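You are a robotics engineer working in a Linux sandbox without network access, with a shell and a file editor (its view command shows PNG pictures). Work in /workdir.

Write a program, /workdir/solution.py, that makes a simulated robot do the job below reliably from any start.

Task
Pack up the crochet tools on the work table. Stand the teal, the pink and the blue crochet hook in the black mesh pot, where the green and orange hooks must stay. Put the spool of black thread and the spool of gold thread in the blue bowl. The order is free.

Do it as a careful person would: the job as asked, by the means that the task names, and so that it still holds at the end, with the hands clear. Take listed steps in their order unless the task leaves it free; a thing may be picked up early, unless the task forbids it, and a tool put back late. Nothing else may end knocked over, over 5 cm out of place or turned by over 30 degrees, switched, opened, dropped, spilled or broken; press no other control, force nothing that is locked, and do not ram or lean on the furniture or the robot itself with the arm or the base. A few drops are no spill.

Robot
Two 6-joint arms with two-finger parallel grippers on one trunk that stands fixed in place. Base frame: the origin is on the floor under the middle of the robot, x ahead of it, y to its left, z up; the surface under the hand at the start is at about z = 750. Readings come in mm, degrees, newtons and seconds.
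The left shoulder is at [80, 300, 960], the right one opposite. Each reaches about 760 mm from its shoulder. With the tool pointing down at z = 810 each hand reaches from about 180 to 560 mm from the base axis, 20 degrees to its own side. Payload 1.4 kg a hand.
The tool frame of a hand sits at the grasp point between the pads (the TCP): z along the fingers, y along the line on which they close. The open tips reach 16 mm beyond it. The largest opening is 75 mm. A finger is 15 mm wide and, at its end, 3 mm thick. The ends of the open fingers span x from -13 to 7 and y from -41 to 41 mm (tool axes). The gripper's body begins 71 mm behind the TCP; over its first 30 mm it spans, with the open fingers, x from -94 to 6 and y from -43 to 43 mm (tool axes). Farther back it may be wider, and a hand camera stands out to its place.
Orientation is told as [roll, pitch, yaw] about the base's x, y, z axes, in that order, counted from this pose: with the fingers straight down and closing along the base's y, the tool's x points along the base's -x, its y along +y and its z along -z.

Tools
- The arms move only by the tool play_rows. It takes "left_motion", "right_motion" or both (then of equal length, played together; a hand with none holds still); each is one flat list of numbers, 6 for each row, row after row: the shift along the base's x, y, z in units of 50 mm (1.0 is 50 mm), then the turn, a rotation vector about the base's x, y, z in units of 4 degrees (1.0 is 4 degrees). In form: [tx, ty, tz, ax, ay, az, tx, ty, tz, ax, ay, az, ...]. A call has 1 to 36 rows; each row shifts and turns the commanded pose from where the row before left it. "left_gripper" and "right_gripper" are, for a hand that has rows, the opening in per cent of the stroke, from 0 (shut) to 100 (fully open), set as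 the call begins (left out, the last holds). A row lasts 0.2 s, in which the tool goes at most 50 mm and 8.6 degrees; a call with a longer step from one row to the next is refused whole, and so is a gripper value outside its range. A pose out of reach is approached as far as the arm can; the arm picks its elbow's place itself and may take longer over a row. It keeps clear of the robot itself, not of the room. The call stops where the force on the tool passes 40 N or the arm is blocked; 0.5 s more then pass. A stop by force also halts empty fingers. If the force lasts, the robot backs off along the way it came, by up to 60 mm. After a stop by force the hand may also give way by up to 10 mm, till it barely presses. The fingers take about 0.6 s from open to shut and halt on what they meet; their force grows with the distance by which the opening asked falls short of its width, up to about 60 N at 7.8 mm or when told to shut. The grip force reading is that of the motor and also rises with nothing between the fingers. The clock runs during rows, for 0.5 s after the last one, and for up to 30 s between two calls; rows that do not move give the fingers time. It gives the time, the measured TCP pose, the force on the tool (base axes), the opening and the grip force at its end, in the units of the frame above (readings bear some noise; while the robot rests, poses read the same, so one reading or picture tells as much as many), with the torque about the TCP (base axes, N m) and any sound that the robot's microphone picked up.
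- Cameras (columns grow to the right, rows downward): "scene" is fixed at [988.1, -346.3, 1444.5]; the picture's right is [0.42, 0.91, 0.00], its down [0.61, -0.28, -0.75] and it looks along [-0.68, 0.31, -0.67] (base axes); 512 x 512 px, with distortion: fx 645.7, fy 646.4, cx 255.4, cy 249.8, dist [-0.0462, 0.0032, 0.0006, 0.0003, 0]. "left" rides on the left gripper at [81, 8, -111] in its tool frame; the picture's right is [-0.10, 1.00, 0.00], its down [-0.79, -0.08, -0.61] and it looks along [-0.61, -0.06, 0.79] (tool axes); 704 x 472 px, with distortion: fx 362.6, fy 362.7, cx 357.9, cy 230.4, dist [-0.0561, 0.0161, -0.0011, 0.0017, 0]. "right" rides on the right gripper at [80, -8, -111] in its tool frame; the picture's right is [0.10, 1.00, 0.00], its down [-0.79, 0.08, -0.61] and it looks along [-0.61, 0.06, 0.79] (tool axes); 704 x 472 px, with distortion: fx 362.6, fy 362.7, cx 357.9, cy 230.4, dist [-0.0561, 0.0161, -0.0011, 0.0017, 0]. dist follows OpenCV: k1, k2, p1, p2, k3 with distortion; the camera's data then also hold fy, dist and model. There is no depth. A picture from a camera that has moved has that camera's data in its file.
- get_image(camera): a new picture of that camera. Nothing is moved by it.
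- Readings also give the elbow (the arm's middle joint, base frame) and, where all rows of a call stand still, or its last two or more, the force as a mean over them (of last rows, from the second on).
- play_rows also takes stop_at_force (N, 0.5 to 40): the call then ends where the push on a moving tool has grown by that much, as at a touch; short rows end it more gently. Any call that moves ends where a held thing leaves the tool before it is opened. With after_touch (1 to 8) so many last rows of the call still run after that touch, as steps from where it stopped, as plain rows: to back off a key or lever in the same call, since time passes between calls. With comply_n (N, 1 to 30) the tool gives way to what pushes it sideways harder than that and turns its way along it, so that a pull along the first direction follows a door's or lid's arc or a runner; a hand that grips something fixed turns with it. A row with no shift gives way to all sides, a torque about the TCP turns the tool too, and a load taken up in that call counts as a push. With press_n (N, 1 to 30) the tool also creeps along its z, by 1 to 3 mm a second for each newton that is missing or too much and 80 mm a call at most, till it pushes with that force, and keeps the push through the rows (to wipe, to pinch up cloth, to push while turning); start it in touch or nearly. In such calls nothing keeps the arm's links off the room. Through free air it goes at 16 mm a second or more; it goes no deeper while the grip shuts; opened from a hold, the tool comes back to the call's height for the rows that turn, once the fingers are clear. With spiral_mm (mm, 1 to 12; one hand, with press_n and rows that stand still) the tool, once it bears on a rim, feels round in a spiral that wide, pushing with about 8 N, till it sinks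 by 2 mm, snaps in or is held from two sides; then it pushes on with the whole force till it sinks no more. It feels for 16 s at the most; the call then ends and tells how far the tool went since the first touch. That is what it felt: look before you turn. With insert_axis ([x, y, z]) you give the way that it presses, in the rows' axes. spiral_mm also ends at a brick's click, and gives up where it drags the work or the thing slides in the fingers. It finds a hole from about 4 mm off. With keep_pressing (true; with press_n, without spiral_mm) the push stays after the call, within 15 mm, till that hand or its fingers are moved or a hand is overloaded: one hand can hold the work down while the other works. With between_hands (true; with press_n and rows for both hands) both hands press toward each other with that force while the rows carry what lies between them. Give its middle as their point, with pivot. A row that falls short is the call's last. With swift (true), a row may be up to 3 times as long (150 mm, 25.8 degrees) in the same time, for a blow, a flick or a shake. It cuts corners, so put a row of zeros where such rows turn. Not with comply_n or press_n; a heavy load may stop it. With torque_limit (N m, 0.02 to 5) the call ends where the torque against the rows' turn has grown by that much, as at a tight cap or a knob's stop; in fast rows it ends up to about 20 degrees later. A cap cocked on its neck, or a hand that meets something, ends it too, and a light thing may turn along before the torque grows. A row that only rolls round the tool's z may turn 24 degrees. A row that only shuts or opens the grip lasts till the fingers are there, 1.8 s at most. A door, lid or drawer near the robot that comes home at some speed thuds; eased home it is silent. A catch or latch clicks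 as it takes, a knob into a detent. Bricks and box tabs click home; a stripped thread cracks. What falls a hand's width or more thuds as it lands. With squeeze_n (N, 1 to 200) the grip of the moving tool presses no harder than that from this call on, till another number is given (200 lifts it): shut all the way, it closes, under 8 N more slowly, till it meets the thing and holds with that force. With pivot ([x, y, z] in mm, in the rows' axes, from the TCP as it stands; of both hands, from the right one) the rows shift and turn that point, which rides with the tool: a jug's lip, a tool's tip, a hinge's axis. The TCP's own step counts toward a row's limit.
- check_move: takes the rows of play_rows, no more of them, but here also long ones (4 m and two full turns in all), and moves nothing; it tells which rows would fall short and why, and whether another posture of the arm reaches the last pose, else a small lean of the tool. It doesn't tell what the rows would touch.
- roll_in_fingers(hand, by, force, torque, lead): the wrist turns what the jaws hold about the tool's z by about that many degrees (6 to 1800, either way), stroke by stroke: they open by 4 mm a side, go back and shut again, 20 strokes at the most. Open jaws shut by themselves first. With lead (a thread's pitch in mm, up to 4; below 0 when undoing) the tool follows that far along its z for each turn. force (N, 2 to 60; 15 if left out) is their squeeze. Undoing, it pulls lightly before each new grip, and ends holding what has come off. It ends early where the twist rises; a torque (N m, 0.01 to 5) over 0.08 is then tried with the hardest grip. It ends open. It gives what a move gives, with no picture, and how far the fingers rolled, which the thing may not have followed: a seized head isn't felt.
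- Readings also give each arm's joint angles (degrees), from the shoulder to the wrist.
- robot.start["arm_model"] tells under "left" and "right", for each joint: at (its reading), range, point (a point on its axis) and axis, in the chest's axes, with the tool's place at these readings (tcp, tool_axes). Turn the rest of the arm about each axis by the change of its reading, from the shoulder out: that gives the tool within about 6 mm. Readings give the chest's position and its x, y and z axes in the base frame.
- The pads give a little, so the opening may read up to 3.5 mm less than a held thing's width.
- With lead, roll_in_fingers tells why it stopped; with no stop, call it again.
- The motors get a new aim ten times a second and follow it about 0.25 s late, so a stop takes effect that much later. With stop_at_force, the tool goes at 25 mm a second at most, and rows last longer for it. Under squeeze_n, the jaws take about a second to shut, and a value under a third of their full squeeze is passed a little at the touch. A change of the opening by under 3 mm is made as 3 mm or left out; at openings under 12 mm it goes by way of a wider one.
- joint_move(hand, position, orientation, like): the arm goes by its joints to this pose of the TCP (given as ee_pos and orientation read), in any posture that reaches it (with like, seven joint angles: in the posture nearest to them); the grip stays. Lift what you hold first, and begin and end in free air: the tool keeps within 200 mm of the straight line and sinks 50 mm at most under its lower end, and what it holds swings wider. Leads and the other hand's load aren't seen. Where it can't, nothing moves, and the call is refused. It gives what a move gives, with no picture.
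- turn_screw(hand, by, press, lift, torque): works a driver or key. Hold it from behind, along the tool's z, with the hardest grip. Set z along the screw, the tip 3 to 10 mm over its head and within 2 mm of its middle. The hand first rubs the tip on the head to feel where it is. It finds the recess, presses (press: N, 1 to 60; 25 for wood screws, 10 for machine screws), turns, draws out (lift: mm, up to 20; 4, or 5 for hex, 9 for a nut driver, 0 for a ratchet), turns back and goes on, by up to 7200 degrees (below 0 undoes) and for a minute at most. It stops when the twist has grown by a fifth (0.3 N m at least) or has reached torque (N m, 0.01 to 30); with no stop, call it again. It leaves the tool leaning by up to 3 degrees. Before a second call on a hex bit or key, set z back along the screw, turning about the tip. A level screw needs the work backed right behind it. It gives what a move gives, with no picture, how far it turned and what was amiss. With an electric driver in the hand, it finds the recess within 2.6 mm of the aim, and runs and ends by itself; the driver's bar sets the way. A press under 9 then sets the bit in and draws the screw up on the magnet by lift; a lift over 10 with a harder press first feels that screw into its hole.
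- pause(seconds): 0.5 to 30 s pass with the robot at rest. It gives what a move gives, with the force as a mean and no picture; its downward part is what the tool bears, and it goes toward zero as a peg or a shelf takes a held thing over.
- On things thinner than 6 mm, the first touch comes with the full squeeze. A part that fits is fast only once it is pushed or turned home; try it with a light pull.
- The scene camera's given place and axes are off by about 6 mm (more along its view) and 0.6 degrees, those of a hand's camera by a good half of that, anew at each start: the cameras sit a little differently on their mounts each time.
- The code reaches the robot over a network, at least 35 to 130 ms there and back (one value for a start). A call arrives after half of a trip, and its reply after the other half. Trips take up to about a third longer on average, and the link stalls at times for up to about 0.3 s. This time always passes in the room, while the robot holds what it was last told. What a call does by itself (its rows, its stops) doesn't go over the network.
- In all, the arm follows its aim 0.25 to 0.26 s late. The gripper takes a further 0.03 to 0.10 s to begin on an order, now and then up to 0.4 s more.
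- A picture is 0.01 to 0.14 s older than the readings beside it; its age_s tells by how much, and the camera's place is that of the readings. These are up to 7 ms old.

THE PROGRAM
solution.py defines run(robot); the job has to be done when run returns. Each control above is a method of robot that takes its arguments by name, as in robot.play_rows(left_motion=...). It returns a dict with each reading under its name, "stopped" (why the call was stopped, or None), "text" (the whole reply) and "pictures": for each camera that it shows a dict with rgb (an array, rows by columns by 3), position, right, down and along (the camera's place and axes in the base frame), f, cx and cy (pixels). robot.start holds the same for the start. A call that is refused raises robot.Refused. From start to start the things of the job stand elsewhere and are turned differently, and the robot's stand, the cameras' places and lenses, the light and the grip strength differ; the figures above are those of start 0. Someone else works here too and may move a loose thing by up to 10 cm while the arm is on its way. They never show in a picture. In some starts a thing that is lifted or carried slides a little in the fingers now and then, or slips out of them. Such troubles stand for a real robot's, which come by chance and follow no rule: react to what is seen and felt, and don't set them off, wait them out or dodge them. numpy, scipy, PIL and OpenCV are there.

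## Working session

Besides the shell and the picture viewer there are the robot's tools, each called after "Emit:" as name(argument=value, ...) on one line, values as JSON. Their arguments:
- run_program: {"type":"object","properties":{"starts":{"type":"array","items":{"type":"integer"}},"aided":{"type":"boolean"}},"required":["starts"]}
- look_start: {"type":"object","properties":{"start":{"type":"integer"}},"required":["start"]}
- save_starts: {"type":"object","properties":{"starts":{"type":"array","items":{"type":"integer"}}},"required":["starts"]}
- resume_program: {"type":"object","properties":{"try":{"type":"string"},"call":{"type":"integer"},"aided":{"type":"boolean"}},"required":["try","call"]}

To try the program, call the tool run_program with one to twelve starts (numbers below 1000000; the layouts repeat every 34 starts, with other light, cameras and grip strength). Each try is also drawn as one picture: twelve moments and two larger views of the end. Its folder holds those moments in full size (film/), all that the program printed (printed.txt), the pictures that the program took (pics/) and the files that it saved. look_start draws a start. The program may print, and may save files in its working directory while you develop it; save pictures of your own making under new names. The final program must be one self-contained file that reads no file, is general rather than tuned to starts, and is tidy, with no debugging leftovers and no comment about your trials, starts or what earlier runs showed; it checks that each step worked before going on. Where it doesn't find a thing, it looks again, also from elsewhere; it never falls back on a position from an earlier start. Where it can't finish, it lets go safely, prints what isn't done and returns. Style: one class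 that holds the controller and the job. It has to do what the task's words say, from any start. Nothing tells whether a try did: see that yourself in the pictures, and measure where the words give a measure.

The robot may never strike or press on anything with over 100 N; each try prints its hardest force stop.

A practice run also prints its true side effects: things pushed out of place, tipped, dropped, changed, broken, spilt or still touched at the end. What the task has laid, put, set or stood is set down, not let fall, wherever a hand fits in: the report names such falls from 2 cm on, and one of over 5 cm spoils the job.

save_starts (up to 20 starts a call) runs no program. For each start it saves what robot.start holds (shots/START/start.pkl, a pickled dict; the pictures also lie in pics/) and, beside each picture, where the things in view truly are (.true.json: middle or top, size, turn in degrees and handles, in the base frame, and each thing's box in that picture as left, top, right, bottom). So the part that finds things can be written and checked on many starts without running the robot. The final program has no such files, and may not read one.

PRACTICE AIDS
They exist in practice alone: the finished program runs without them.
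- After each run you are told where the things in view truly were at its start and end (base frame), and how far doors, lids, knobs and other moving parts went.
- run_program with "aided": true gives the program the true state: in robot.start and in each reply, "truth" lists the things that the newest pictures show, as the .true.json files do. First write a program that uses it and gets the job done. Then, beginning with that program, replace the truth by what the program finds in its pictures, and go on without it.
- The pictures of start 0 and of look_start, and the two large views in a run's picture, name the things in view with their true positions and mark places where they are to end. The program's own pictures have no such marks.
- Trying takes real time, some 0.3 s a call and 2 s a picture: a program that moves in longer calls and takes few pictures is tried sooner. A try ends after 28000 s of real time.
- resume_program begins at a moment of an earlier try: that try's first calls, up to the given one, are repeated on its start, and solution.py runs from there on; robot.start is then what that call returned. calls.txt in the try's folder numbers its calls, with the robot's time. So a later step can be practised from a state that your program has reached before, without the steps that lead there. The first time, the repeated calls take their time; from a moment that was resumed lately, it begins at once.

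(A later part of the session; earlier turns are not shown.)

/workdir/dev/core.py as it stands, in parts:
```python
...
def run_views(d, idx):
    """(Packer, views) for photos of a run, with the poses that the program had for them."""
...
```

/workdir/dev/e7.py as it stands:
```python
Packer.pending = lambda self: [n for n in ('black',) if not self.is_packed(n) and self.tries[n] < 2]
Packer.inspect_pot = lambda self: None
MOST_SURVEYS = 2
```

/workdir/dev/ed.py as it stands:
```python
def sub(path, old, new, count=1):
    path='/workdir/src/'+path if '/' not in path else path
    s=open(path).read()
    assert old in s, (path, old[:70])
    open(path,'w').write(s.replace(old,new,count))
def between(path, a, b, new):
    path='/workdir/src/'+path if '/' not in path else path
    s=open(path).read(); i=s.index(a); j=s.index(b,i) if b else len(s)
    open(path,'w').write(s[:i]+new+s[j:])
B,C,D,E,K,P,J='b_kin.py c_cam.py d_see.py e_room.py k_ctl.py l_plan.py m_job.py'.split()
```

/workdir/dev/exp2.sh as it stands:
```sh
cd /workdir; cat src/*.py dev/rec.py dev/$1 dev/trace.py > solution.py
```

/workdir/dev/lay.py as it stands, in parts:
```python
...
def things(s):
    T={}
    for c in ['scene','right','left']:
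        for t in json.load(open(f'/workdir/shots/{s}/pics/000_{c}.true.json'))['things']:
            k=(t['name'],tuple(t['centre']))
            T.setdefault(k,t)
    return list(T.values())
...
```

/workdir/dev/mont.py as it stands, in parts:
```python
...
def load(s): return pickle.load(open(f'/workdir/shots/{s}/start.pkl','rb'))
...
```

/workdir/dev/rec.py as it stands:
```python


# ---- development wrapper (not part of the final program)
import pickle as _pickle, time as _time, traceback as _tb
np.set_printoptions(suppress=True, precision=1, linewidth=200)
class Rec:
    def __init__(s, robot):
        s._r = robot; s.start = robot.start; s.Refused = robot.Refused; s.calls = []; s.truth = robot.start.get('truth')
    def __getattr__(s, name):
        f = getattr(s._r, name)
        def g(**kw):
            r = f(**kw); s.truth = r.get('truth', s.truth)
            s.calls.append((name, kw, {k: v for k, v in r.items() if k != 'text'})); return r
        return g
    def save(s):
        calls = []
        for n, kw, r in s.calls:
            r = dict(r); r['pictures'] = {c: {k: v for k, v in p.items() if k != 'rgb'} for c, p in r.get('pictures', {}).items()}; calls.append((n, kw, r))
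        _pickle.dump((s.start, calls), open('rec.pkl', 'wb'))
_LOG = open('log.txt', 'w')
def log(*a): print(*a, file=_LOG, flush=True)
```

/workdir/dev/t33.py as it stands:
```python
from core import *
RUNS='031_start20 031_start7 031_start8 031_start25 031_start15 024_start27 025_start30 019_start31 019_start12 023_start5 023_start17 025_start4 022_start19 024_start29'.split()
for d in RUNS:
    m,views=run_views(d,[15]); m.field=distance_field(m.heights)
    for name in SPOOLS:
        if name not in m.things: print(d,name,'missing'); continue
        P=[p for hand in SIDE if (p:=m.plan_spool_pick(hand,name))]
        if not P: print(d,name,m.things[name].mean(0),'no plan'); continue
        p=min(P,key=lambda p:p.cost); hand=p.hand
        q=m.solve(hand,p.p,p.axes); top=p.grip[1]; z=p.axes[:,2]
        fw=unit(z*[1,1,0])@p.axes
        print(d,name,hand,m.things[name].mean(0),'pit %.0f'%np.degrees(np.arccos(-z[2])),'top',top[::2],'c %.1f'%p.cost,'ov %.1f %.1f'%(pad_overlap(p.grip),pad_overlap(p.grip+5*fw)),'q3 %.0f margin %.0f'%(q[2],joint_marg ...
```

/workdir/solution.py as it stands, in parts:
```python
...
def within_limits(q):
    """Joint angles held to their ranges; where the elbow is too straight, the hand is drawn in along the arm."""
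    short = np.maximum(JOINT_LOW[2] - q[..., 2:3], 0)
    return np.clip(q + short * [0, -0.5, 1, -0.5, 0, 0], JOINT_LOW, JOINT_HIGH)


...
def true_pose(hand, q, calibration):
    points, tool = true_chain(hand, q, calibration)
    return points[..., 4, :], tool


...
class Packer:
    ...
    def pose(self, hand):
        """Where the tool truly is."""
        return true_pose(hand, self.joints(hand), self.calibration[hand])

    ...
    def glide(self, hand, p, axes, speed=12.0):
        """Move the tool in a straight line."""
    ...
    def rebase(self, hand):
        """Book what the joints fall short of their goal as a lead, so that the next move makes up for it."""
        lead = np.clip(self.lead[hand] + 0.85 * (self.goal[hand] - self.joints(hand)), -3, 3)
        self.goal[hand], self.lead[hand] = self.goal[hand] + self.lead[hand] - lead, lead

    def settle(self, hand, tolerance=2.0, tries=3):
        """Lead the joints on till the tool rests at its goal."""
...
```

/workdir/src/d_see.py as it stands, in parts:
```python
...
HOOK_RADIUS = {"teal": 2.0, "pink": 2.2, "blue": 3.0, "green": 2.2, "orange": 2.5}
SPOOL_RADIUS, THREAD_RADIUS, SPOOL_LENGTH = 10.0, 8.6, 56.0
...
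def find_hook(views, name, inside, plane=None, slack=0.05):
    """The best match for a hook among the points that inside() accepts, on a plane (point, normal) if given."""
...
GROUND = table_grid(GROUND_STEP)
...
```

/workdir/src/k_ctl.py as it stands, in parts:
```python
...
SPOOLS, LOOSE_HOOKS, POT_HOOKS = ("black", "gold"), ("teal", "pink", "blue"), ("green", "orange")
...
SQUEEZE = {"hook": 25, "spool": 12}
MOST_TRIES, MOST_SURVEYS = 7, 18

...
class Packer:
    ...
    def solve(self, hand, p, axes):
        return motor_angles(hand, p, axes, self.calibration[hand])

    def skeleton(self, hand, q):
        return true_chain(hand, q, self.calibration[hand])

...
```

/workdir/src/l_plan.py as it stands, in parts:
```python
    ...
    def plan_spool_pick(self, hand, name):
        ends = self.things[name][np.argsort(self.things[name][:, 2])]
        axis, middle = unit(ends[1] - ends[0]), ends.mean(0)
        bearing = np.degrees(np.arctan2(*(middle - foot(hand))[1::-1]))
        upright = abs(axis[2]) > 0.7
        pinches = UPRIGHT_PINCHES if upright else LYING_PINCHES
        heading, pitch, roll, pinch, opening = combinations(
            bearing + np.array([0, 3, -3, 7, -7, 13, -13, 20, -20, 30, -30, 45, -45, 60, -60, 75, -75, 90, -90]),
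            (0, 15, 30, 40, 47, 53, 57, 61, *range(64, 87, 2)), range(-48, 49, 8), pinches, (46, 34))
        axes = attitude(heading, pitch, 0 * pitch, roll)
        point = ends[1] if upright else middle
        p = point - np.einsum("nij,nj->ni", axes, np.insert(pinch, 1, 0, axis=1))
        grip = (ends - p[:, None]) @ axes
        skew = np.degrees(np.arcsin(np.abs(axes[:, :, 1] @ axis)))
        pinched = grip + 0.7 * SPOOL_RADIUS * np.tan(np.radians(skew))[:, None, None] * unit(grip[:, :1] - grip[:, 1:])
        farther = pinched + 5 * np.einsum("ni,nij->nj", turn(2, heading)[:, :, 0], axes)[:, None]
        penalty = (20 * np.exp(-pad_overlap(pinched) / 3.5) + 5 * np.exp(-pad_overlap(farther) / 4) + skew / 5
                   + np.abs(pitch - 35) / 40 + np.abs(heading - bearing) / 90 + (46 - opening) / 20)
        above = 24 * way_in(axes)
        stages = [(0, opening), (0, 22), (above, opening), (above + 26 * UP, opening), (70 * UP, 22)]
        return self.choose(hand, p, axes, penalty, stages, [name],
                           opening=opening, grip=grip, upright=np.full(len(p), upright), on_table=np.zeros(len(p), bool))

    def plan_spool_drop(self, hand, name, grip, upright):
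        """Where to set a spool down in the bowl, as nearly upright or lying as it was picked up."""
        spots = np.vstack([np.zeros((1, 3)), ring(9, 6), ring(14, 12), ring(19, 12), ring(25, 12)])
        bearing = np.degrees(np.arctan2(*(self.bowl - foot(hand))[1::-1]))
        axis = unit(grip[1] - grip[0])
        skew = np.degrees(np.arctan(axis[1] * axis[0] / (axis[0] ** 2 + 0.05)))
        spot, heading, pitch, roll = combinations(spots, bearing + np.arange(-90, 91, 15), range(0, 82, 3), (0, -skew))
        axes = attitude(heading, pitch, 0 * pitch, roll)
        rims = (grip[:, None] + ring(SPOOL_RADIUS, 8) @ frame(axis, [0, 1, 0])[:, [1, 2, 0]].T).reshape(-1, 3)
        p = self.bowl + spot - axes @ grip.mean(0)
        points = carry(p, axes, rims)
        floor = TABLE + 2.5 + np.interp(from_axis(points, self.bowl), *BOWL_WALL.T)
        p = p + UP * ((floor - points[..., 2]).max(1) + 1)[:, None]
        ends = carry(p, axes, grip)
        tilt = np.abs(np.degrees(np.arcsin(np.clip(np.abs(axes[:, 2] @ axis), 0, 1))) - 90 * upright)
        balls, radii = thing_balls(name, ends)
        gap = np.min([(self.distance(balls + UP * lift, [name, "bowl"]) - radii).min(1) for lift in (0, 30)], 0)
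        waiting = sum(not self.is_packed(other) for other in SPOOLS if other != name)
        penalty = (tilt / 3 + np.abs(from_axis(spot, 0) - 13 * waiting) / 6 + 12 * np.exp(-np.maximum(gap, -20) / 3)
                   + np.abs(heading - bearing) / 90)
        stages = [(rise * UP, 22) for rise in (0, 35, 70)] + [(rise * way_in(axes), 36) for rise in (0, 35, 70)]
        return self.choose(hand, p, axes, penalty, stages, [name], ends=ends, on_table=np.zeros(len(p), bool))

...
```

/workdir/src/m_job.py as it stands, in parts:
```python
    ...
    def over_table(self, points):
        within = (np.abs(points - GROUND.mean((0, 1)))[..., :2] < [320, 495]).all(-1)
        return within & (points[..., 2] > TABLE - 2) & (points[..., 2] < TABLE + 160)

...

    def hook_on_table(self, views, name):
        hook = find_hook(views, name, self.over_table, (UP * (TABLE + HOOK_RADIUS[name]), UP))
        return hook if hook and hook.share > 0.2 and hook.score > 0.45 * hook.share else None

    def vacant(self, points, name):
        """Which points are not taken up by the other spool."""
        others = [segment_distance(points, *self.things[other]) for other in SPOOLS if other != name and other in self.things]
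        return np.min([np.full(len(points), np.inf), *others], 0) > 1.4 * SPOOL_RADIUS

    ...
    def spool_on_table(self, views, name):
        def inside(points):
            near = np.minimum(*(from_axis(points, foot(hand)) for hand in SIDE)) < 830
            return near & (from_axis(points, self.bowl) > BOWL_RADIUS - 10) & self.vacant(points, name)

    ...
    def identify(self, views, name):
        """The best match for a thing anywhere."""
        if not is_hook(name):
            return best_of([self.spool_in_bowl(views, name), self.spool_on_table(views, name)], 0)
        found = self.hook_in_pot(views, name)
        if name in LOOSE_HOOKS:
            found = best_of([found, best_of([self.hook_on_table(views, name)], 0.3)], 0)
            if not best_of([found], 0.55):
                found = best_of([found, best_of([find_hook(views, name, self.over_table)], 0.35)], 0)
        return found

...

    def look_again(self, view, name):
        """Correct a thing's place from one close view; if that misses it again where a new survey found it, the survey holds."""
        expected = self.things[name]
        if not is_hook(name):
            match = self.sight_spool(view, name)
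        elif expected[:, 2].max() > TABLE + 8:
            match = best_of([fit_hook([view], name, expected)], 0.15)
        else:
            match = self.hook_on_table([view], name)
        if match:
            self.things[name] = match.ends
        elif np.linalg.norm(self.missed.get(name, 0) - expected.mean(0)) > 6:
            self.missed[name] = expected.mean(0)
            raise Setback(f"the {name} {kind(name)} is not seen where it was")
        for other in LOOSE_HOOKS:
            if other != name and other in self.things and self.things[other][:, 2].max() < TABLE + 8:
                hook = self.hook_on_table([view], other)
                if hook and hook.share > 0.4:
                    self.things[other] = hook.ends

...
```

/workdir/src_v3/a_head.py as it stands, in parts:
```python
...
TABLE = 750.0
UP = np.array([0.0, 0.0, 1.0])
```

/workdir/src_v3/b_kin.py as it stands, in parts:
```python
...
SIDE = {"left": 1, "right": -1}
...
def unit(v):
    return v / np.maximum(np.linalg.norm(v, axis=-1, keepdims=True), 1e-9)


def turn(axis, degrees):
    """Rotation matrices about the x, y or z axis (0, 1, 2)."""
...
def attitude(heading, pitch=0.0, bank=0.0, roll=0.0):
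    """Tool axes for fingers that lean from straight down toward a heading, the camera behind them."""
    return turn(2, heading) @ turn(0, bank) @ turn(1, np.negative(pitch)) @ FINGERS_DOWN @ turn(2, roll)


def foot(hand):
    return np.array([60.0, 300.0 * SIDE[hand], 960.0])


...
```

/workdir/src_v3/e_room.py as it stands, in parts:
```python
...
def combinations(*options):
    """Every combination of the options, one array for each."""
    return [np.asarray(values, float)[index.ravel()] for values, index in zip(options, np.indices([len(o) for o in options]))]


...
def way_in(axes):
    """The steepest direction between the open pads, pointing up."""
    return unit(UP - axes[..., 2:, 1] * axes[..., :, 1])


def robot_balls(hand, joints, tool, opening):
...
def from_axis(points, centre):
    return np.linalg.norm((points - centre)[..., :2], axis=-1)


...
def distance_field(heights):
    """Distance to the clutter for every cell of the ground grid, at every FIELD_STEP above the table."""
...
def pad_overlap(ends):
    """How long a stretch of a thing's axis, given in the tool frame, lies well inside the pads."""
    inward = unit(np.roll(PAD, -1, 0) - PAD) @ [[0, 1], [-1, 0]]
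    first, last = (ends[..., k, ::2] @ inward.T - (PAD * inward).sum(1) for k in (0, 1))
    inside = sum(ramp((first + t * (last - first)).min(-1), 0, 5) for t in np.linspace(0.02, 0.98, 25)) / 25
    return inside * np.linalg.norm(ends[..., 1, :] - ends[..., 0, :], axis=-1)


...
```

```bash
cd /workdir/dev; python - <<'E'
from ed import *
between(J,"    def hook_on_table(self, views, name):","    def vacant",'''    def in_range(self, points):
        return self.over_table(points) & (np.minimum(*(from_axis(points, foot(hand)) for hand in SIDE)) < 830)

    def hook_on_table(self, views, name, inside):
        hook = find_hook(views, name, inside, (UP * (TABLE + HOOK_RADIUS[name]), UP))
        return hook if hook and hook.share > 0.2 and hook.score > 0.45 * hook.share else None

''')
sub(J,"""            near = np.minimum(*(from_axis(points, foot(hand)) for hand in SIDE)) < 830
            return near & (""","""            return self.in_range(points) & (""")
sub(J,"self.hook_on_table(views, name)], 0.3)","self.hook_on_table(views, name, self.in_range)], 0.3)")
sub(J,"find_hook(views, name, self.over_table)], 0.35)","find_hook(views, name, self.in_range)], 0.35)")
sub(J,"    def look_again(self, view, name):",'''    def sight_hook(self, view, name):
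        """A lying hook in one close view; if it has been moved, it has to be near and to show clearly."""
        middle = self.things[name].mean(0)
        hook = self.hook_on_table([view], name, lambda points: from_axis(points, middle) < 190)
        return hook if hook and (from_axis(hook.ends.mean(0), middle) < 15 or hook.score > 0.72 * hook.share) else None

    def look_again(self, view, name):''')
sub(J,"match = self.hook_on_table([view], name)","match = self.sight_hook(view, name)")
sub(J,"hook = self.hook_on_table([view], other)","hook = self.sight_hook(view, other)")
sub(K,"MOST_TRIES, MOST_SURVEYS = 7, 18","MOST_TRIES, MOST_SURVEYS = 10, 22")
E
grep -n "hook_on_table\|over_table" ../src/*.py; python - <<'E'
import pickle
s,c=pickle.load(open('/workdir/runs/032_start12/rec.pkl','rb'))
for j in s['arm_model']['right']['joints'] if 'joints' in s['arm_model']['right'] else s['arm_model']['right']: print(j)
E
cat ../runs/032_start12/calls.txt | sed -n 36,40p; ls ../runs/032_start12 ../shots | head -40
```

```text
../src/m_job.py:15:    def over_table(self, points):
../src/m_job.py:20:        return (from_axis(points, self.pot) < POT_RADIUS + 25) & self.over_table(points)
../src/m_job.py:23:        return self.over_table(points) & (np.minimum(*(from_axis(points, foot(hand)) for hand in SIDE)) < 830)
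../src/m_job.py:25:    def hook_on_table(self, views, name, inside):
../src/m_job.py:60:            found = best_of([found, best_of([self.hook_on_table(views, name, self.in_range)], 0.3)], 0)
../src/m_job.py:153:        hook = self.hook_on_table([view], name, lambda points: from_axis(points, middle) < 190)
at
range
point
axis
slides
tcp
tool_axes
36 92.3 s play_rows
37 97.8 s play_rows
38 97.9 s get_image
39 101.9 s play_rows
40 103.7 s play_rows
../runs/032_start12:
calls.txt
film
film.png
log.txt
pics
poses.pkl
printed.txt
rec.pkl
solution.py

../shots:
0
1
10
11
12
13
14
15
16
17
18
19
2
20
21
22
23
24
25
26
27
28
29
3
30
31
32
33
```

```bash
cd /workdir/dev; python - <<'E'
import pickle,numpy as np
np.set_printoptions(suppress=True,precision=2)
s,c=pickle.load(open('/workdir/runs/032_start12/rec.pkl','rb'))
print(s['arm_model']['right']['range'])
E
cat > t38.py <<'E'
from core import *
m,views=run_views('032_start12',[0,15]); m.field=distance_field(m.heights)
H=m.heights; im=cv2.applyColorMap(np.clip(H*4,0,255).astype(np.uint8),cv2.COLORMAP_JET)
x0,y0=GROUND[0,0,:2]; k=8
sl=(slice(int((560-x0)/2.5),int((860-x0)/2.5)),slice(int((-240-y0)/2.5),int((120-y0)/2.5)))
im=cv2.resize(im[sl],None,fx=6,fy=6,interpolation=cv2.INTER_NEAREST)
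def uv(p): return int((p[1]+240)/2.5*6),int((p[0]-560)/2.5*6)
for n in SPOOLS: cv2.circle(im,uv(m.things[n][0]),24,(255,255,255),2)
cv2.circle(im,uv(m.bowl),int(54.5*2.4),(255,255,255),2); cv2.circle(im,uv(m.pot),96,(255,255,255),2)
p=m.plan_spool_pick('right','black'); q=m.solve('right',p.p,p.axes)
b,r=robot_balls('right',*m.skeleton('right',q),46)
for c,rr in zip(b,r): cv2.circle(im,uv(c),int(rr*2.4),(0,0,0) if c[2]-rr>800 else (255,0,255),1)
print(p.p,p.grip,q)
sc=cv2.imread('/workdir/runs/032_start12/pics/000_scene.png')[150:450,100:460]; sc=cv2.resize(sc,(864,720),interpolation=cv2.INTER_CUBIC)
cv2.imwrite('o.png',np.hstack([im,sc]))
E
python t38.py
```

```text
[[-148.0, 173.0], [-88.0, 118.0], [0.0, 0.0], [2.0, 175.0], [-88.0, 88.0], [2.0, 178.0], [-118.0, 118.0]]
[783.9 -36.2 804. ] [[31.4 40.4 18.5]
 [-5.   0.   5. ]] [ 19.7  87.7  33.2 -20.8  75.6 -48.5]
```

View /workdir/dev/o.png

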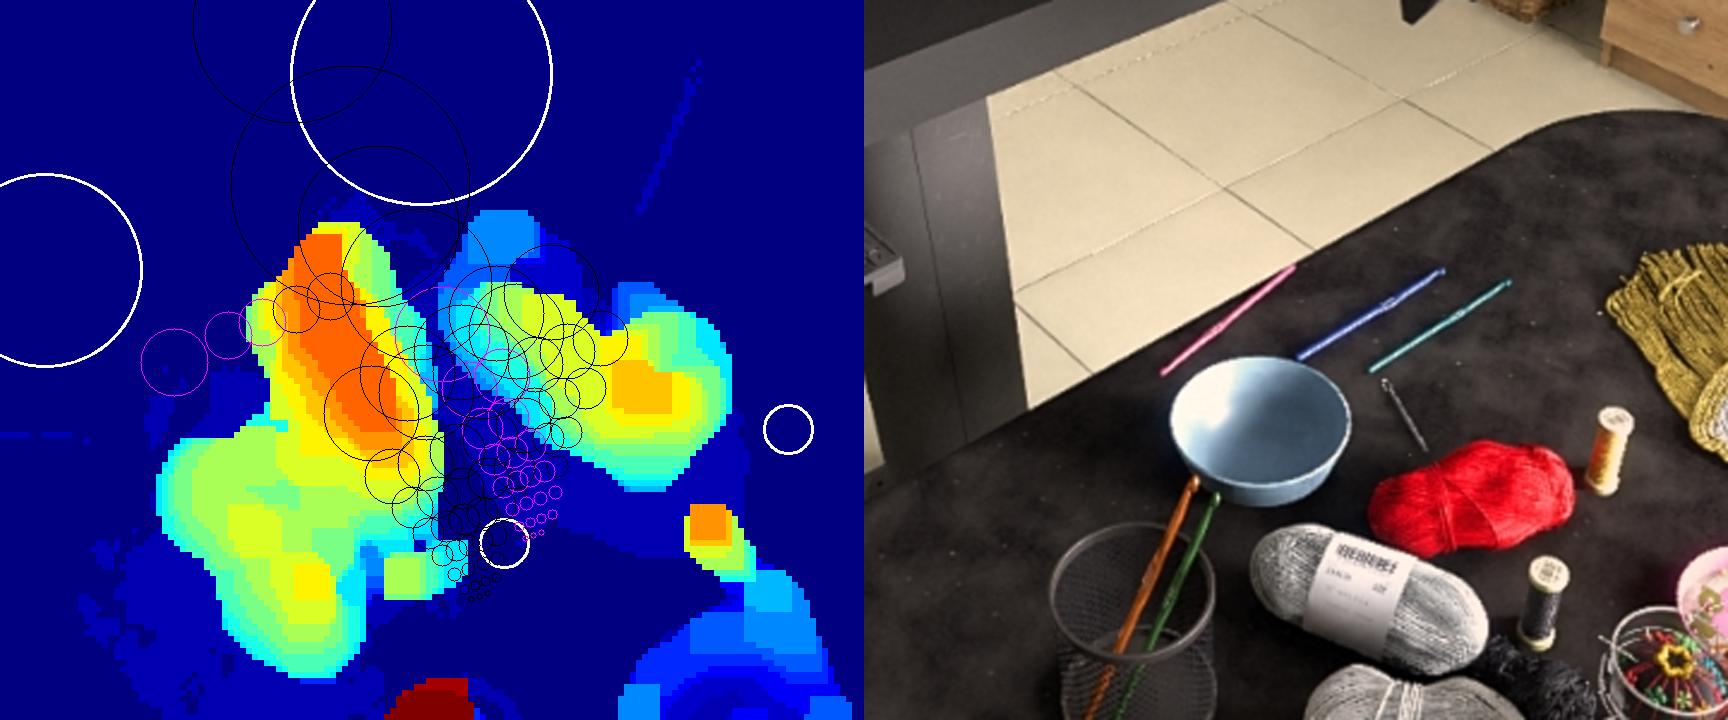

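```bash
cd /workdir/dev; python - <<'E'
from ed import *
between(P,"        point = ends[1] if upright else middle\n","        above = 24 * way_in(axes)",'''        pinch = np.insert(pinch, 1, 0, axis=1)
        # The closing pads swing a spool that stands askew about its top's edge till it lies flat on them.
        skew, flat = -np.arcsin(axes[:, :, 1] @ axis), unit(-axis @ axes * [1, 0, 1])
        swing = upright * SPOOL_RADIUS * np.abs(np.sin(skew))
        grip = pinch[:, None] + (swing[:, None] + SPOOL_LENGTH * (np.array([0.5, -0.5]) + upright / 2))[..., None] * flat[:, None]
        overlap = pad_overlap(grip)
        aside = upright * (overlap + 2 * swing + 3) * np.tan(skew) / 2
        p = (ends[1] if upright else middle) - np.einsum("nij,nj->ni", axes, pinch - np.outer(aside, [0, 1, 0]))
        play = opening / 2 - np.abs(aside) - SPOOL_RADIUS * np.cos(skew)
        farther = grip + 5 * np.einsum("ni,nij->nj", turn(2, heading)[:, :, 0], axes)[:, None]
        penalty = (20 * np.exp(-overlap / 3.5) + 5 * np.exp(-pad_overlap(farther) / 4) + np.degrees(np.abs(skew)) / 5
                   + 8 * np.exp(-np.maximum(play, -9) / 3) + np.abs(pitch - 35) / 40 + np.abs(heading - bearing) / 90)
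''')
sub(P,"""        skew = np.degrees(np.arctan(axis[1] * axis[0] / (axis[0] ** 2 + 0.05)))
        spot, heading, pitch, roll = combinations(spots, bearing + np.arange(-90, 91, 15), range(0, 82, 3), (0, -skew))
        axes = attitude(heading, pitch, 0 * pitch, roll)
""","""        spot, heading, pitch = combinations(spots, bearing + np.arange(-90, 91, 15), range(0, 82, 3))
        axes = attitude(heading, pitch)
""")
E
sed -i "s/^RUNS='031_start20/RUNS='032_start12 032_start31 031_start20/; s/'pit %.0f'%np.degrees(np.arccos(-z\[2\]))/'pit %.0f yt %.0f op %.0f'%(np.degrees(np.arccos(-z[2])),np.degrees(np.arcsin(p.axes[2,1])),p.opening),p.p/" t33.py; sed -i "s/^        q=m.solve/        dr=m.plan_spool_drop(hand,name,p.grip,True); q=m.solve/; s/^\(        print(d,name,hand.*\))$/\1,dr and 'drop %.1f'%dr.cost)/" t33.py; time python t33.py
```

```text
032_start12 black right [786.6 -30.  778. ] pit 74 yt -38 op 46 [776.5 -35.2 800.1] top [ 0.8 11.2] c 28.5 ov 3.8 0.0 q3 33 margin 3 room 5.3 drop 0.4
032_start12 gold left [738.8  88.4 778. ] pit 64 yt 0 op 34 [734.1  89.6 800.6] top [-7.  2.] c 3.0 ov 12.9 14.9 q3 55 margin 25 room 14.1 drop 0.8
032_start31 black left [773.7  29.7 778. ] pit 72 yt 23 op 46 [764.   33.5 803.1] top [-1.4 10.3] c 19.1 ov 6.1 0.3 q3 32 margin 2 room 10.9 drop 0.7
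032_start31 gold left [772.5 131.6 778. ] pit 66 yt 0 op 46 [768.  132.7 800.4] top [-7.  2.] c 2.7 ov 12.6 14.7 q3 43 margin 13 room 16.8 drop 0.4
031_start20 black left [723.6 173.6 778. ] pit 57 yt 0 op 46 [717.2 175.2 795.9] top [-12.   0.] c 1.5 ov 19.8 15.1 q3 51 margin 21 room 18.6 drop 0.4
031_start20 gold left [748.2 125.9 778. ] pit 68 yt 0 op 34 [743.7 126.  800.3] top [-7.  2.] c 6.3 ov 12.4 14.4 q3 42 margin 12 room 6.9 drop 1.1
031_start7 black right [764.  -35.3 778. ] pit 72 yt 30 op 46 [754.  -39.6 802.1] top [-0.3 10.8] c 22.6 ov 4.9 0.0 q3 35 margin 5 room 7.0 drop 0.3
031_start7 gold left [683.3  19.8 778. ] pit 57 yt 0 op 46 [678.1  23.8 795.9] top [-12.   0.] c 1.5 ov 19.8 15.1 q3 56 margin 26 room 17.3 drop 0.5
031_start8 black right [757.5 -24.8 778. ] pit 64 yt 7 op 46 [749.7 -26.6 796.5] top [-10.9   3.6] c 9.0 ov 17.2 8.7 q3 37 margin 7 room 6.5 drop 0.7
031_start8 gold left [636.9 114.1 778. ] pit 47 yt 0 op 46 [636.7 114.1 794. ] top [-9. -8.] c 0.6 ov 18.4 23.1 q3 68 margin 38 room 28.4 drop 1.3
031_start25 black right [742.7 -30.3 778. ] pit 66 yt 7 op 46 [735.5 -32.9 796.2] top [-10.8   3.5] c 10.9 ov 16.8 9.9 q3 38 margin 8 room 3.2 drop 0.6
031_start25 gold left [687.4 126.9 778. ] pit 53 yt 0 op 46 [688.3 126.7 794. ] top [-9. -8.] c 0.9 ov 16.8 20.6 q3 61 margin 31 room 27.4 drop 1.5
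031_start15 black right [718.5 -73.2 778. ] pit 57 yt 0 op 46 [712.9 -76.6 795.9] top [-12.   0.] c 3.0 ov 19.8 15.1 q3 52 margin 22 room 9.6 drop 0.5
031_start15 gold left [697.3  53.1 778. ] pit 57 yt 0 op 46 [691.2  55.5 795.9] top [-12.   0.] c 1.3 ov 19.8 15.1 q3 56 margin 26 room 17.5 drop 0.5
024_start27 black left [626.   13.4 778. ] pit 47 yt 0 op 46 [625.7  13.5 794. ] top [-9. -8.] c 0.7 ov 18.4 23.1 q3 62 margin 32 room 23.9 drop 1.3
024_start27 gold left [749.2  93.6 778. ] pit 66 yt 0 op 46 [744.6  94.7 800.4] top [-7.  2.] c 2.5 ov 12.6 14.7 q3 47 margin 17 room 15.5 drop 0.5
025_start30 black left [738.3  84.1 778. ] pit 66 yt 0 op 46 [733.7  85.  800.4] top [-7.  2.] c 2.8 ov 12.6 14.7 q3 55 margin 25 room 11.9 drop 0.4
025_start30 gold left [643.2  71.  778. ] pit 47 yt 0 op 46 [642.9  71.1 794. ] top [-9. -8.] c 0.6 ov 18.4 23.1 q3 69 margin 39 room 30.2 drop 1.2
019_start31 black left [773.4  29.6 778. ] pit 72 yt 23 op 46 [763.7  33.4 803.1] top [-1.4 10.3] c 18.4 ov 6.1 0.3 q3 33 margin 3 room 11.3 drop 0.7
019_start31 gold left [772.1 131.9 778. ] pit 66 yt 0 op 46 [767.6 133.  800.4] top [-7.  2.] c 2.6 ov 12.6 14.7 q3 44 margin 14 room 16.6 drop 0.4
019_start12 black right [786.5 -29.8 778. ] pit 74 yt -38 op 46 [776.8 -37.1 796.6] top [-3.2 11.2] c 27.3 ov 6.2 0.0 q3 32 margin 2 room 3.5 drop 0.4
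019_start12 gold left [738.   88.6 778. ] pit 64 yt 0 op 34 [733.1  90.4 795.2] top [-12.   0.] c 2.8 ov 18.3 19.0 q3 55 margin 25 room 12.3 drop 1.1
023_start5 black left [769.2  84.  778. ] pit 70 yt 8 op 46 [759.5  87.2 804.3] top [-3.8  9.5] c 12.0 ov 8.7 1.0 q3 37 margin 7 room 8.5 drop 0.6
023_start5 gold right [744.2  25.  778. ] pit 68 yt 0 op 46 [738.5  21.9 803.2] top [-5.  5.] c 7.6 ov 10.3 9.9 q3 35 margin 5 room 8.5 drop 0.8
023_start17 black right [716.8 -12.9 778. ] pit 66 yt 0 op 46 [712.2 -13.7 800.4] top [-7.  2.] c 2.9 ov 12.6 14.7 q3 48 margin 18 room 18.0 drop 0.5
023_start17 gold left [686.1  50.7 778. ] pit 57 yt 0 op 46 [682.1  55.8 795.9] top [-12.   0.] c 1.6 ov 19.8 15.1 q3 60 margin 30 room 17.4 drop 0.9
025_start4 black left [717.1   5.8 778. ] pit 64 yt 0 op 46 [712.7   7.8 800.6] top [-7.  2.] c 2.0 ov 12.9 14.9 q3 51 margin 21 room 19.2 drop 0.8
025_start4 gold left [538.4  98.1 778. ] pit 30 yt 0 op 46 [534.9  99.6 794.6] top [-9. -8.] c 0.3 ov 24.8 22.0 q3 89 margin 59 room 34.1 drop 0.9
022_start19 black left [717.6  32.8 778. ] pit 64 yt 0 op 34 [713.1  35.3 795.2] top [-12.   0.] c 2.6 ov 18.3 19.0 q3 48 margin 18 room 16.0 drop 1.1
022_start19 gold left [718.5 102.9 778. ] pit 61 yt 0 op 46 [713.4 103.3 800.8] top [-7.  2.] c 2.2 ov 13.2 14.5 q3 56 margin 26 room 14.7 drop 0.8
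024_start29 black right [722.1 -35.  778. ] pit 66 yt 0 op 46 [717.6 -36.2 800.4] top [-7.  2.] c 2.8 ov 12.6 14.7 q3 50 margin 20 room 12.7 drop 0.5
024_start29 gold left [541.1 154.9 778. ] pit 40 yt 0 op 46 [539.4 155.4 794.1] top [-9. -8.] c 0.3 ov 21.0 23.9 q3 106 margin 69 room 27.4 drop 10.0
real	2m30.490s
user	2m15.882s
sys	0m5.845s
```

```bash
cd /workdir/dev; python - <<'E'
from ed import *
between(J,"        if np.linalg.norm(p - plan.p) > 1.5","        self.settle(hand, 2.0)\n        plan.grip",'''        # A hand that has come out a little low stays there: sent back up, the arm creeps past its goal.
        goal = p - UP * np.clip(p[2] - self.pose(hand)[0][2], 0, 5)
        if np.linalg.norm(goal - plan.p) > 1.5:
            self.rebase(hand)
            self.glide(hand, true_pose(hand, within_limits(self.solve(hand, goal, plan.axes)), self.calibration[hand])[0], plan.axes, 6.0)
''')
E
sh exp2.sh e7.py; grep -n "def centre_on_spool" -A22 ../solution.py
```

```text
1619:    def centre_on_spool(self, name, plan):
1620-        """With the open fingers round a spool, take out what is left of the error, and book the rest in the grip."""
1621-        hand, middle, p = plan.hand, self.things[name].mean(0), plan.p
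1622-        view = self.photograph(hand)
1623-        match = plan.upright and best_of([range_spool(view, middle)], 0.6)
1624-        if match:
1625-            # Fingers that stop short of a spool's axis squeeze it out; to reach a little past it does no harm.
1626-            sight = frame((middle - view.place) * [1, 1, 0], UP)
1627-            ahead, _, aside = (match.middle - middle) @ sight
1628-            p = p + sight @ [np.clip(ahead + 2.5, 0, 8), 0, aside]
1629-        # A hand that has come out a little low stays there: sent back up, the arm creeps past its goal.
1630-        goal = p - UP * np.clip(p[2] - self.pose(hand)[0][2], 0, 5)
1631-        if np.linalg.norm(goal - plan.p) > 1.5:
1632-            self.rebase(hand)
1633-            self.glide(hand, true_pose(hand, within_limits(self.solve(hand, goal, plan.axes)), self.calibration[hand])[0], plan.axes, 6.0)
1634-        self.settle(hand, 2.0)
1635-        plan.grip = plan.grip + (p - self.pose(hand)[0]) @ plan.axes * [1, 0, 1]
1636-
1637-    def take_spool(self, name):
1638-        """Take a spool with the hand that suits it best; False if neither can."""
1639-        plans = [plan for hand in SIDE if (plan := self.plan_spool_pick(hand, name))]
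1640-        for plan in plans:
1641-            drop = self.plan_spool_drop(plan.hand, name, plan.grip, plan.upright)
```

Emit:
run_program(starts=[12,46,7,31])

```text
start 12: the program ran to its end; ended at 155 s after 65 calls; force stops 0; side effects: none; picture: runs/033_start12/film.png
truly, at the start (base frame, mm): crochet hook middle [570.0, 124.0, 752.0], turned 90.0 degrees; hook pot middle [670.0, -220.0, 799.0], turned 0.0 degrees; crochet hook middle [468.0, 14.0, 752.0], turned -80.0 degrees; crochet hook middle [530.0, 95.0, 753.0], turned 90.0 degrees; thread spool middle [780.0, -28.0, 778.0], turned 113.0 degrees; sorting bowl middle [587.0, -63.0, 773.0], turned -90.0 degrees; thread spool middle [734.0, 91.0, 778.0], turned -108.0 degrees; crochet hook middle [661.0, -210.0, 817.0], turned 95.0 degrees; crochet hook middle [677.0, -209.0, 817.0], turned 96.0 degrees; wool needle middle [615.0, 40.0, 751.0], turned 158.0 degrees; fringed eye patch middle [746.0, 279.0, 752.0], its own corners [[631.0, 226.0, 752.0], [828.0, 174.0, 752.0], [865.0, 316.0, 752.0], [673.0, 391.0, 752.0]], 100% lying open; yarn end middle [742.0, -212.0, 751.0]; banded yarn skein middle [712.0, -95.0, 774.0]; part-used yarn skein middle [786.0, -128.0, 769.0]; yarn skein middle [703.0, 9.0, 770.0]
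truly, at the end (base frame, mm): crochet hook middle [570.0, 124.0, 752.0], turned 90.0 degrees; hook pot middle [670.0, -220.0, 799.0], turned 0.0 degrees; crochet hook middle [468.0, 14.0, 752.0], turned -80.0 degrees; crochet hook middle [530.0, 95.0, 753.0], turned 90.0 degrees; thread spool middle [594.0, -46.0, 782.0], turned 84.0 degrees; sorting bowl middle [587.0, -63.0, 773.0], turned -90.0 degrees; thread spool middle [734.0, 91.0, 778.0], turned -108.0 degrees; crochet hook middle [661.0, -210.0, 817.0], turned 95.0 degrees; crochet hook middle [677.0, -209.0, 817.0], turned 96.0 degrees
Not done, or not seen in its place: the gold spool, the teal hook, the pink hook, the blue hook.

start 46: the program ran to its end; ended at 181 s after 84 calls; force stops 0; side effects: none; picture: runs/033_start46/film.png
truly, at the start (base frame, mm): crochet hook middle [570.0, 124.0, 752.0], turned 90.0 degrees; hook pot middle [670.0, -220.0, 799.0], turned 0.0 degrees; crochet hook middle [468.0, 14.0, 752.0], turned -80.0 degrees; crochet hook middle [530.0, 95.0, 753.0], turned 90.0 degrees; thread spool middle [780.0, -28.0, 778.0], turned 113.0 degrees; sorting bowl middle [587.0, -63.0, 773.0], turned -90.0 degrees; thread spool middle [734.0, 91.0, 778.0], turned -108.0 degrees; crochet hook middle [661.0, -210.0, 817.0], turned 95.0 degrees; crochet hook middle [677.0, -209.0, 817.0], turned 96.0 degrees; wool needle middle [615.0, 40.0, 751.0], turned 158.0 degrees; fringed eye patch middle [746.0, 279.0, 752.0], its own corners [[631.0, 226.0, 752.0], [828.0, 174.0, 752.0], [865.0, 316.0, 752.0], [673.0, 391.0, 752.0]], 100% lying open; yarn end middle [742.0, -212.0, 751.0]; banded yarn skein middle [712.0, -95.0, 774.0]; part-used yarn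 skein middle [786.0, -128.0, 769.0]; yarn skein middle [703.0, 9.0, 770.0]
truly, at the end (base frame, mm): crochet hook middle [570.0, 124.0, 752.0], turned 90.0 degrees; hook pot middle [670.0, -220.0, 799.0], turned 0.0 degrees; crochet hook middle [468.0, 14.0, 752.0], turned -80.0 degrees; crochet hook middle [530.0, 95.0, 753.0], turned 90.0 degrees; thread spool middle [798.0, 6.0, 760.0], turned 154.0 degrees; sorting bowl middle [587.0, -63.0, 773.0], turned -90.0 degrees; thread spool middle [734.0, 91.0, 778.0], turned -108.0 degrees; crochet hook middle [661.0, -210.0, 817.0], turned 95.0 degrees; crochet hook middle [677.0, -209.0, 817.0], turned 96.0 degrees
Looking again, because the black spool is not between the fingers.
Not done, or not seen in its place: the black spool, the gold spool, the teal hook, the pink hook, the blue hook.

start 7: the program ran to its end; ended at 155 s after 66 calls; force stops 0; side effects: none; picture: runs/033_start7/film.png
truly, at the start (base frame, mm): crochet hook middle [570.0, 74.0, 752.0], turned 90.0 degrees; hook pot middle [670.0, -270.0, 799.0], turned 0.0 degrees; crochet hook middle [477.0, -165.0, 752.0], turned -100.0 degrees; crochet hook middle [522.0, 128.0, 753.0], turned 95.0 degrees; thread spool middle [762.0, -30.0, 778.0], turned 138.0 degrees; sorting bowl middle [563.0, -109.0, 773.0], turned -1.0 degrees; thread spool middle [678.0, 24.0, 778.0], turned 88.0 degrees; crochet hook middle [661.0, -260.0, 817.0], turned 95.0 degrees; crochet hook middle [677.0, -259.0, 817.0], turned 96.0 degrees; banded yarn skein middle [712.0, -145.0, 774.0]; yarn end middle [742.0, -262.0, 751.0]; fringed eye patch middle [746.0, 229.0, 752.0], its own corners [[631.0, 176.0, 752.0], [828.0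, 124.0, 752.0], [865.0, 266.0, 752.0], [673.0, 341.0, 752.0]], 100% lying open; wool needle middle [615.0, -10.0, 751.0], turned 158.0 degrees; yarn skein middle [703.0, -41.0, 770.0]; part-used yarn skein middle [786.0, -178.0, 769.0]
truly, at the end (base frame, mm): crochet hook middle [570.0, 74.0, 752.0], turned 90.0 degrees; hook pot middle [670.0, -270.0, 799.0], turned 0.0 degrees; crochet hook middle [477.0, -165.0, 752.0], turned -100.0 degrees; crochet hook middle [522.0, 128.0, 753.0], turned 95.0 degrees; thread spool middle [574.0, -114.0, 782.0], turned 155.0 degrees; sorting bowl middle [563.0, -109.0, 773.0], turned 0.0 degrees; thread spool middle [678.0, 24.0, 778.0], turned 88.0 degrees; crochet hook middle [661.0, -260.0, 817.0], turned 95.0 degrees; crochet hook middle [677.0, -259.0, 817.0], turned 96.0 degrees
Not done, or not seen in its place: the gold spool, the teal hook, the pink hook, the blue hook.

start 31: the program ran to its end; ended at 152 s after 68 calls; force stops 0; side effects: none; picture: runs/033_start31/film.png
truly, at the start (base frame, mm): crochet hook middle [570.0, 174.0, 752.0], turned 90.0 degrees; hook pot middle [670.0, -170.0, 799.0], turned 0.0 degrees; crochet hook middle [466.0, 164.0, 752.0], turned 88.0 degrees; crochet hook middle [548.0, 57.0, 753.0], turned -10.0 degrees; thread spool middle [773.0, 25.0, 778.0], turned -84.0 degrees; sorting bowl middle [560.0, -40.0, 773.0], turned 0.0 degrees; thread spool middle [769.0, 127.0, 778.0], turned 114.0 degrees; crochet hook middle [661.0, -160.0, 817.0], turned 95.0 degrees; crochet hook middle [677.0, -159.0, 817.0], turned 96.0 degrees; wool needle middle [615.0, 90.0, 751.0], turned 158.0 degrees; fringed eye patch middle [746.0, 329.0,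 752.0], its own corners [[631.0, 276.0, 752.0], [828.0, 224.0, 752.0], [865.0, 366.0, 752.0], [673.0, 441.0, 752.0]], 100% lying open; yarn end middle [742.0, -162.0, 751.0]; yarn skein middle [703.0, 59.0, 770.0]; banded yarn skein middle [712.0, -45.0, 774.0]
truly, at the end (base frame, mm): crochet hook middle [570.0, 174.0, 752.0], turned 90.0 degrees; hook pot middle [670.0, -170.0, 799.0], turned 0.0 degrees; crochet hook middle [466.0, 164.0, 752.0], turned 88.0 degrees; crochet hook middle [548.0, 57.0, 753.0], turned -10.0 degrees; thread spool middle [568.0, -58.0, 782.0], turned -90.0 degrees; sorting bowl middle [560.0, -40.0, 773.0], turned 0.0 degrees; thread spool middle [769.0, 127.0, 778.0], turned 114.0 degrees; crochet hook middle [661.0, -160.0, 817.0], turned 95.0 degrees; crochet hook middle [677.0, -159.0, 817.0], turned 96.0 degrees; wool needle middle [615.0, 90.0, 751.0], turned 158.0 degrees
Not done, or not seen in its place: the gold spool, the teal hook, the pink hook, the blue hook.
```

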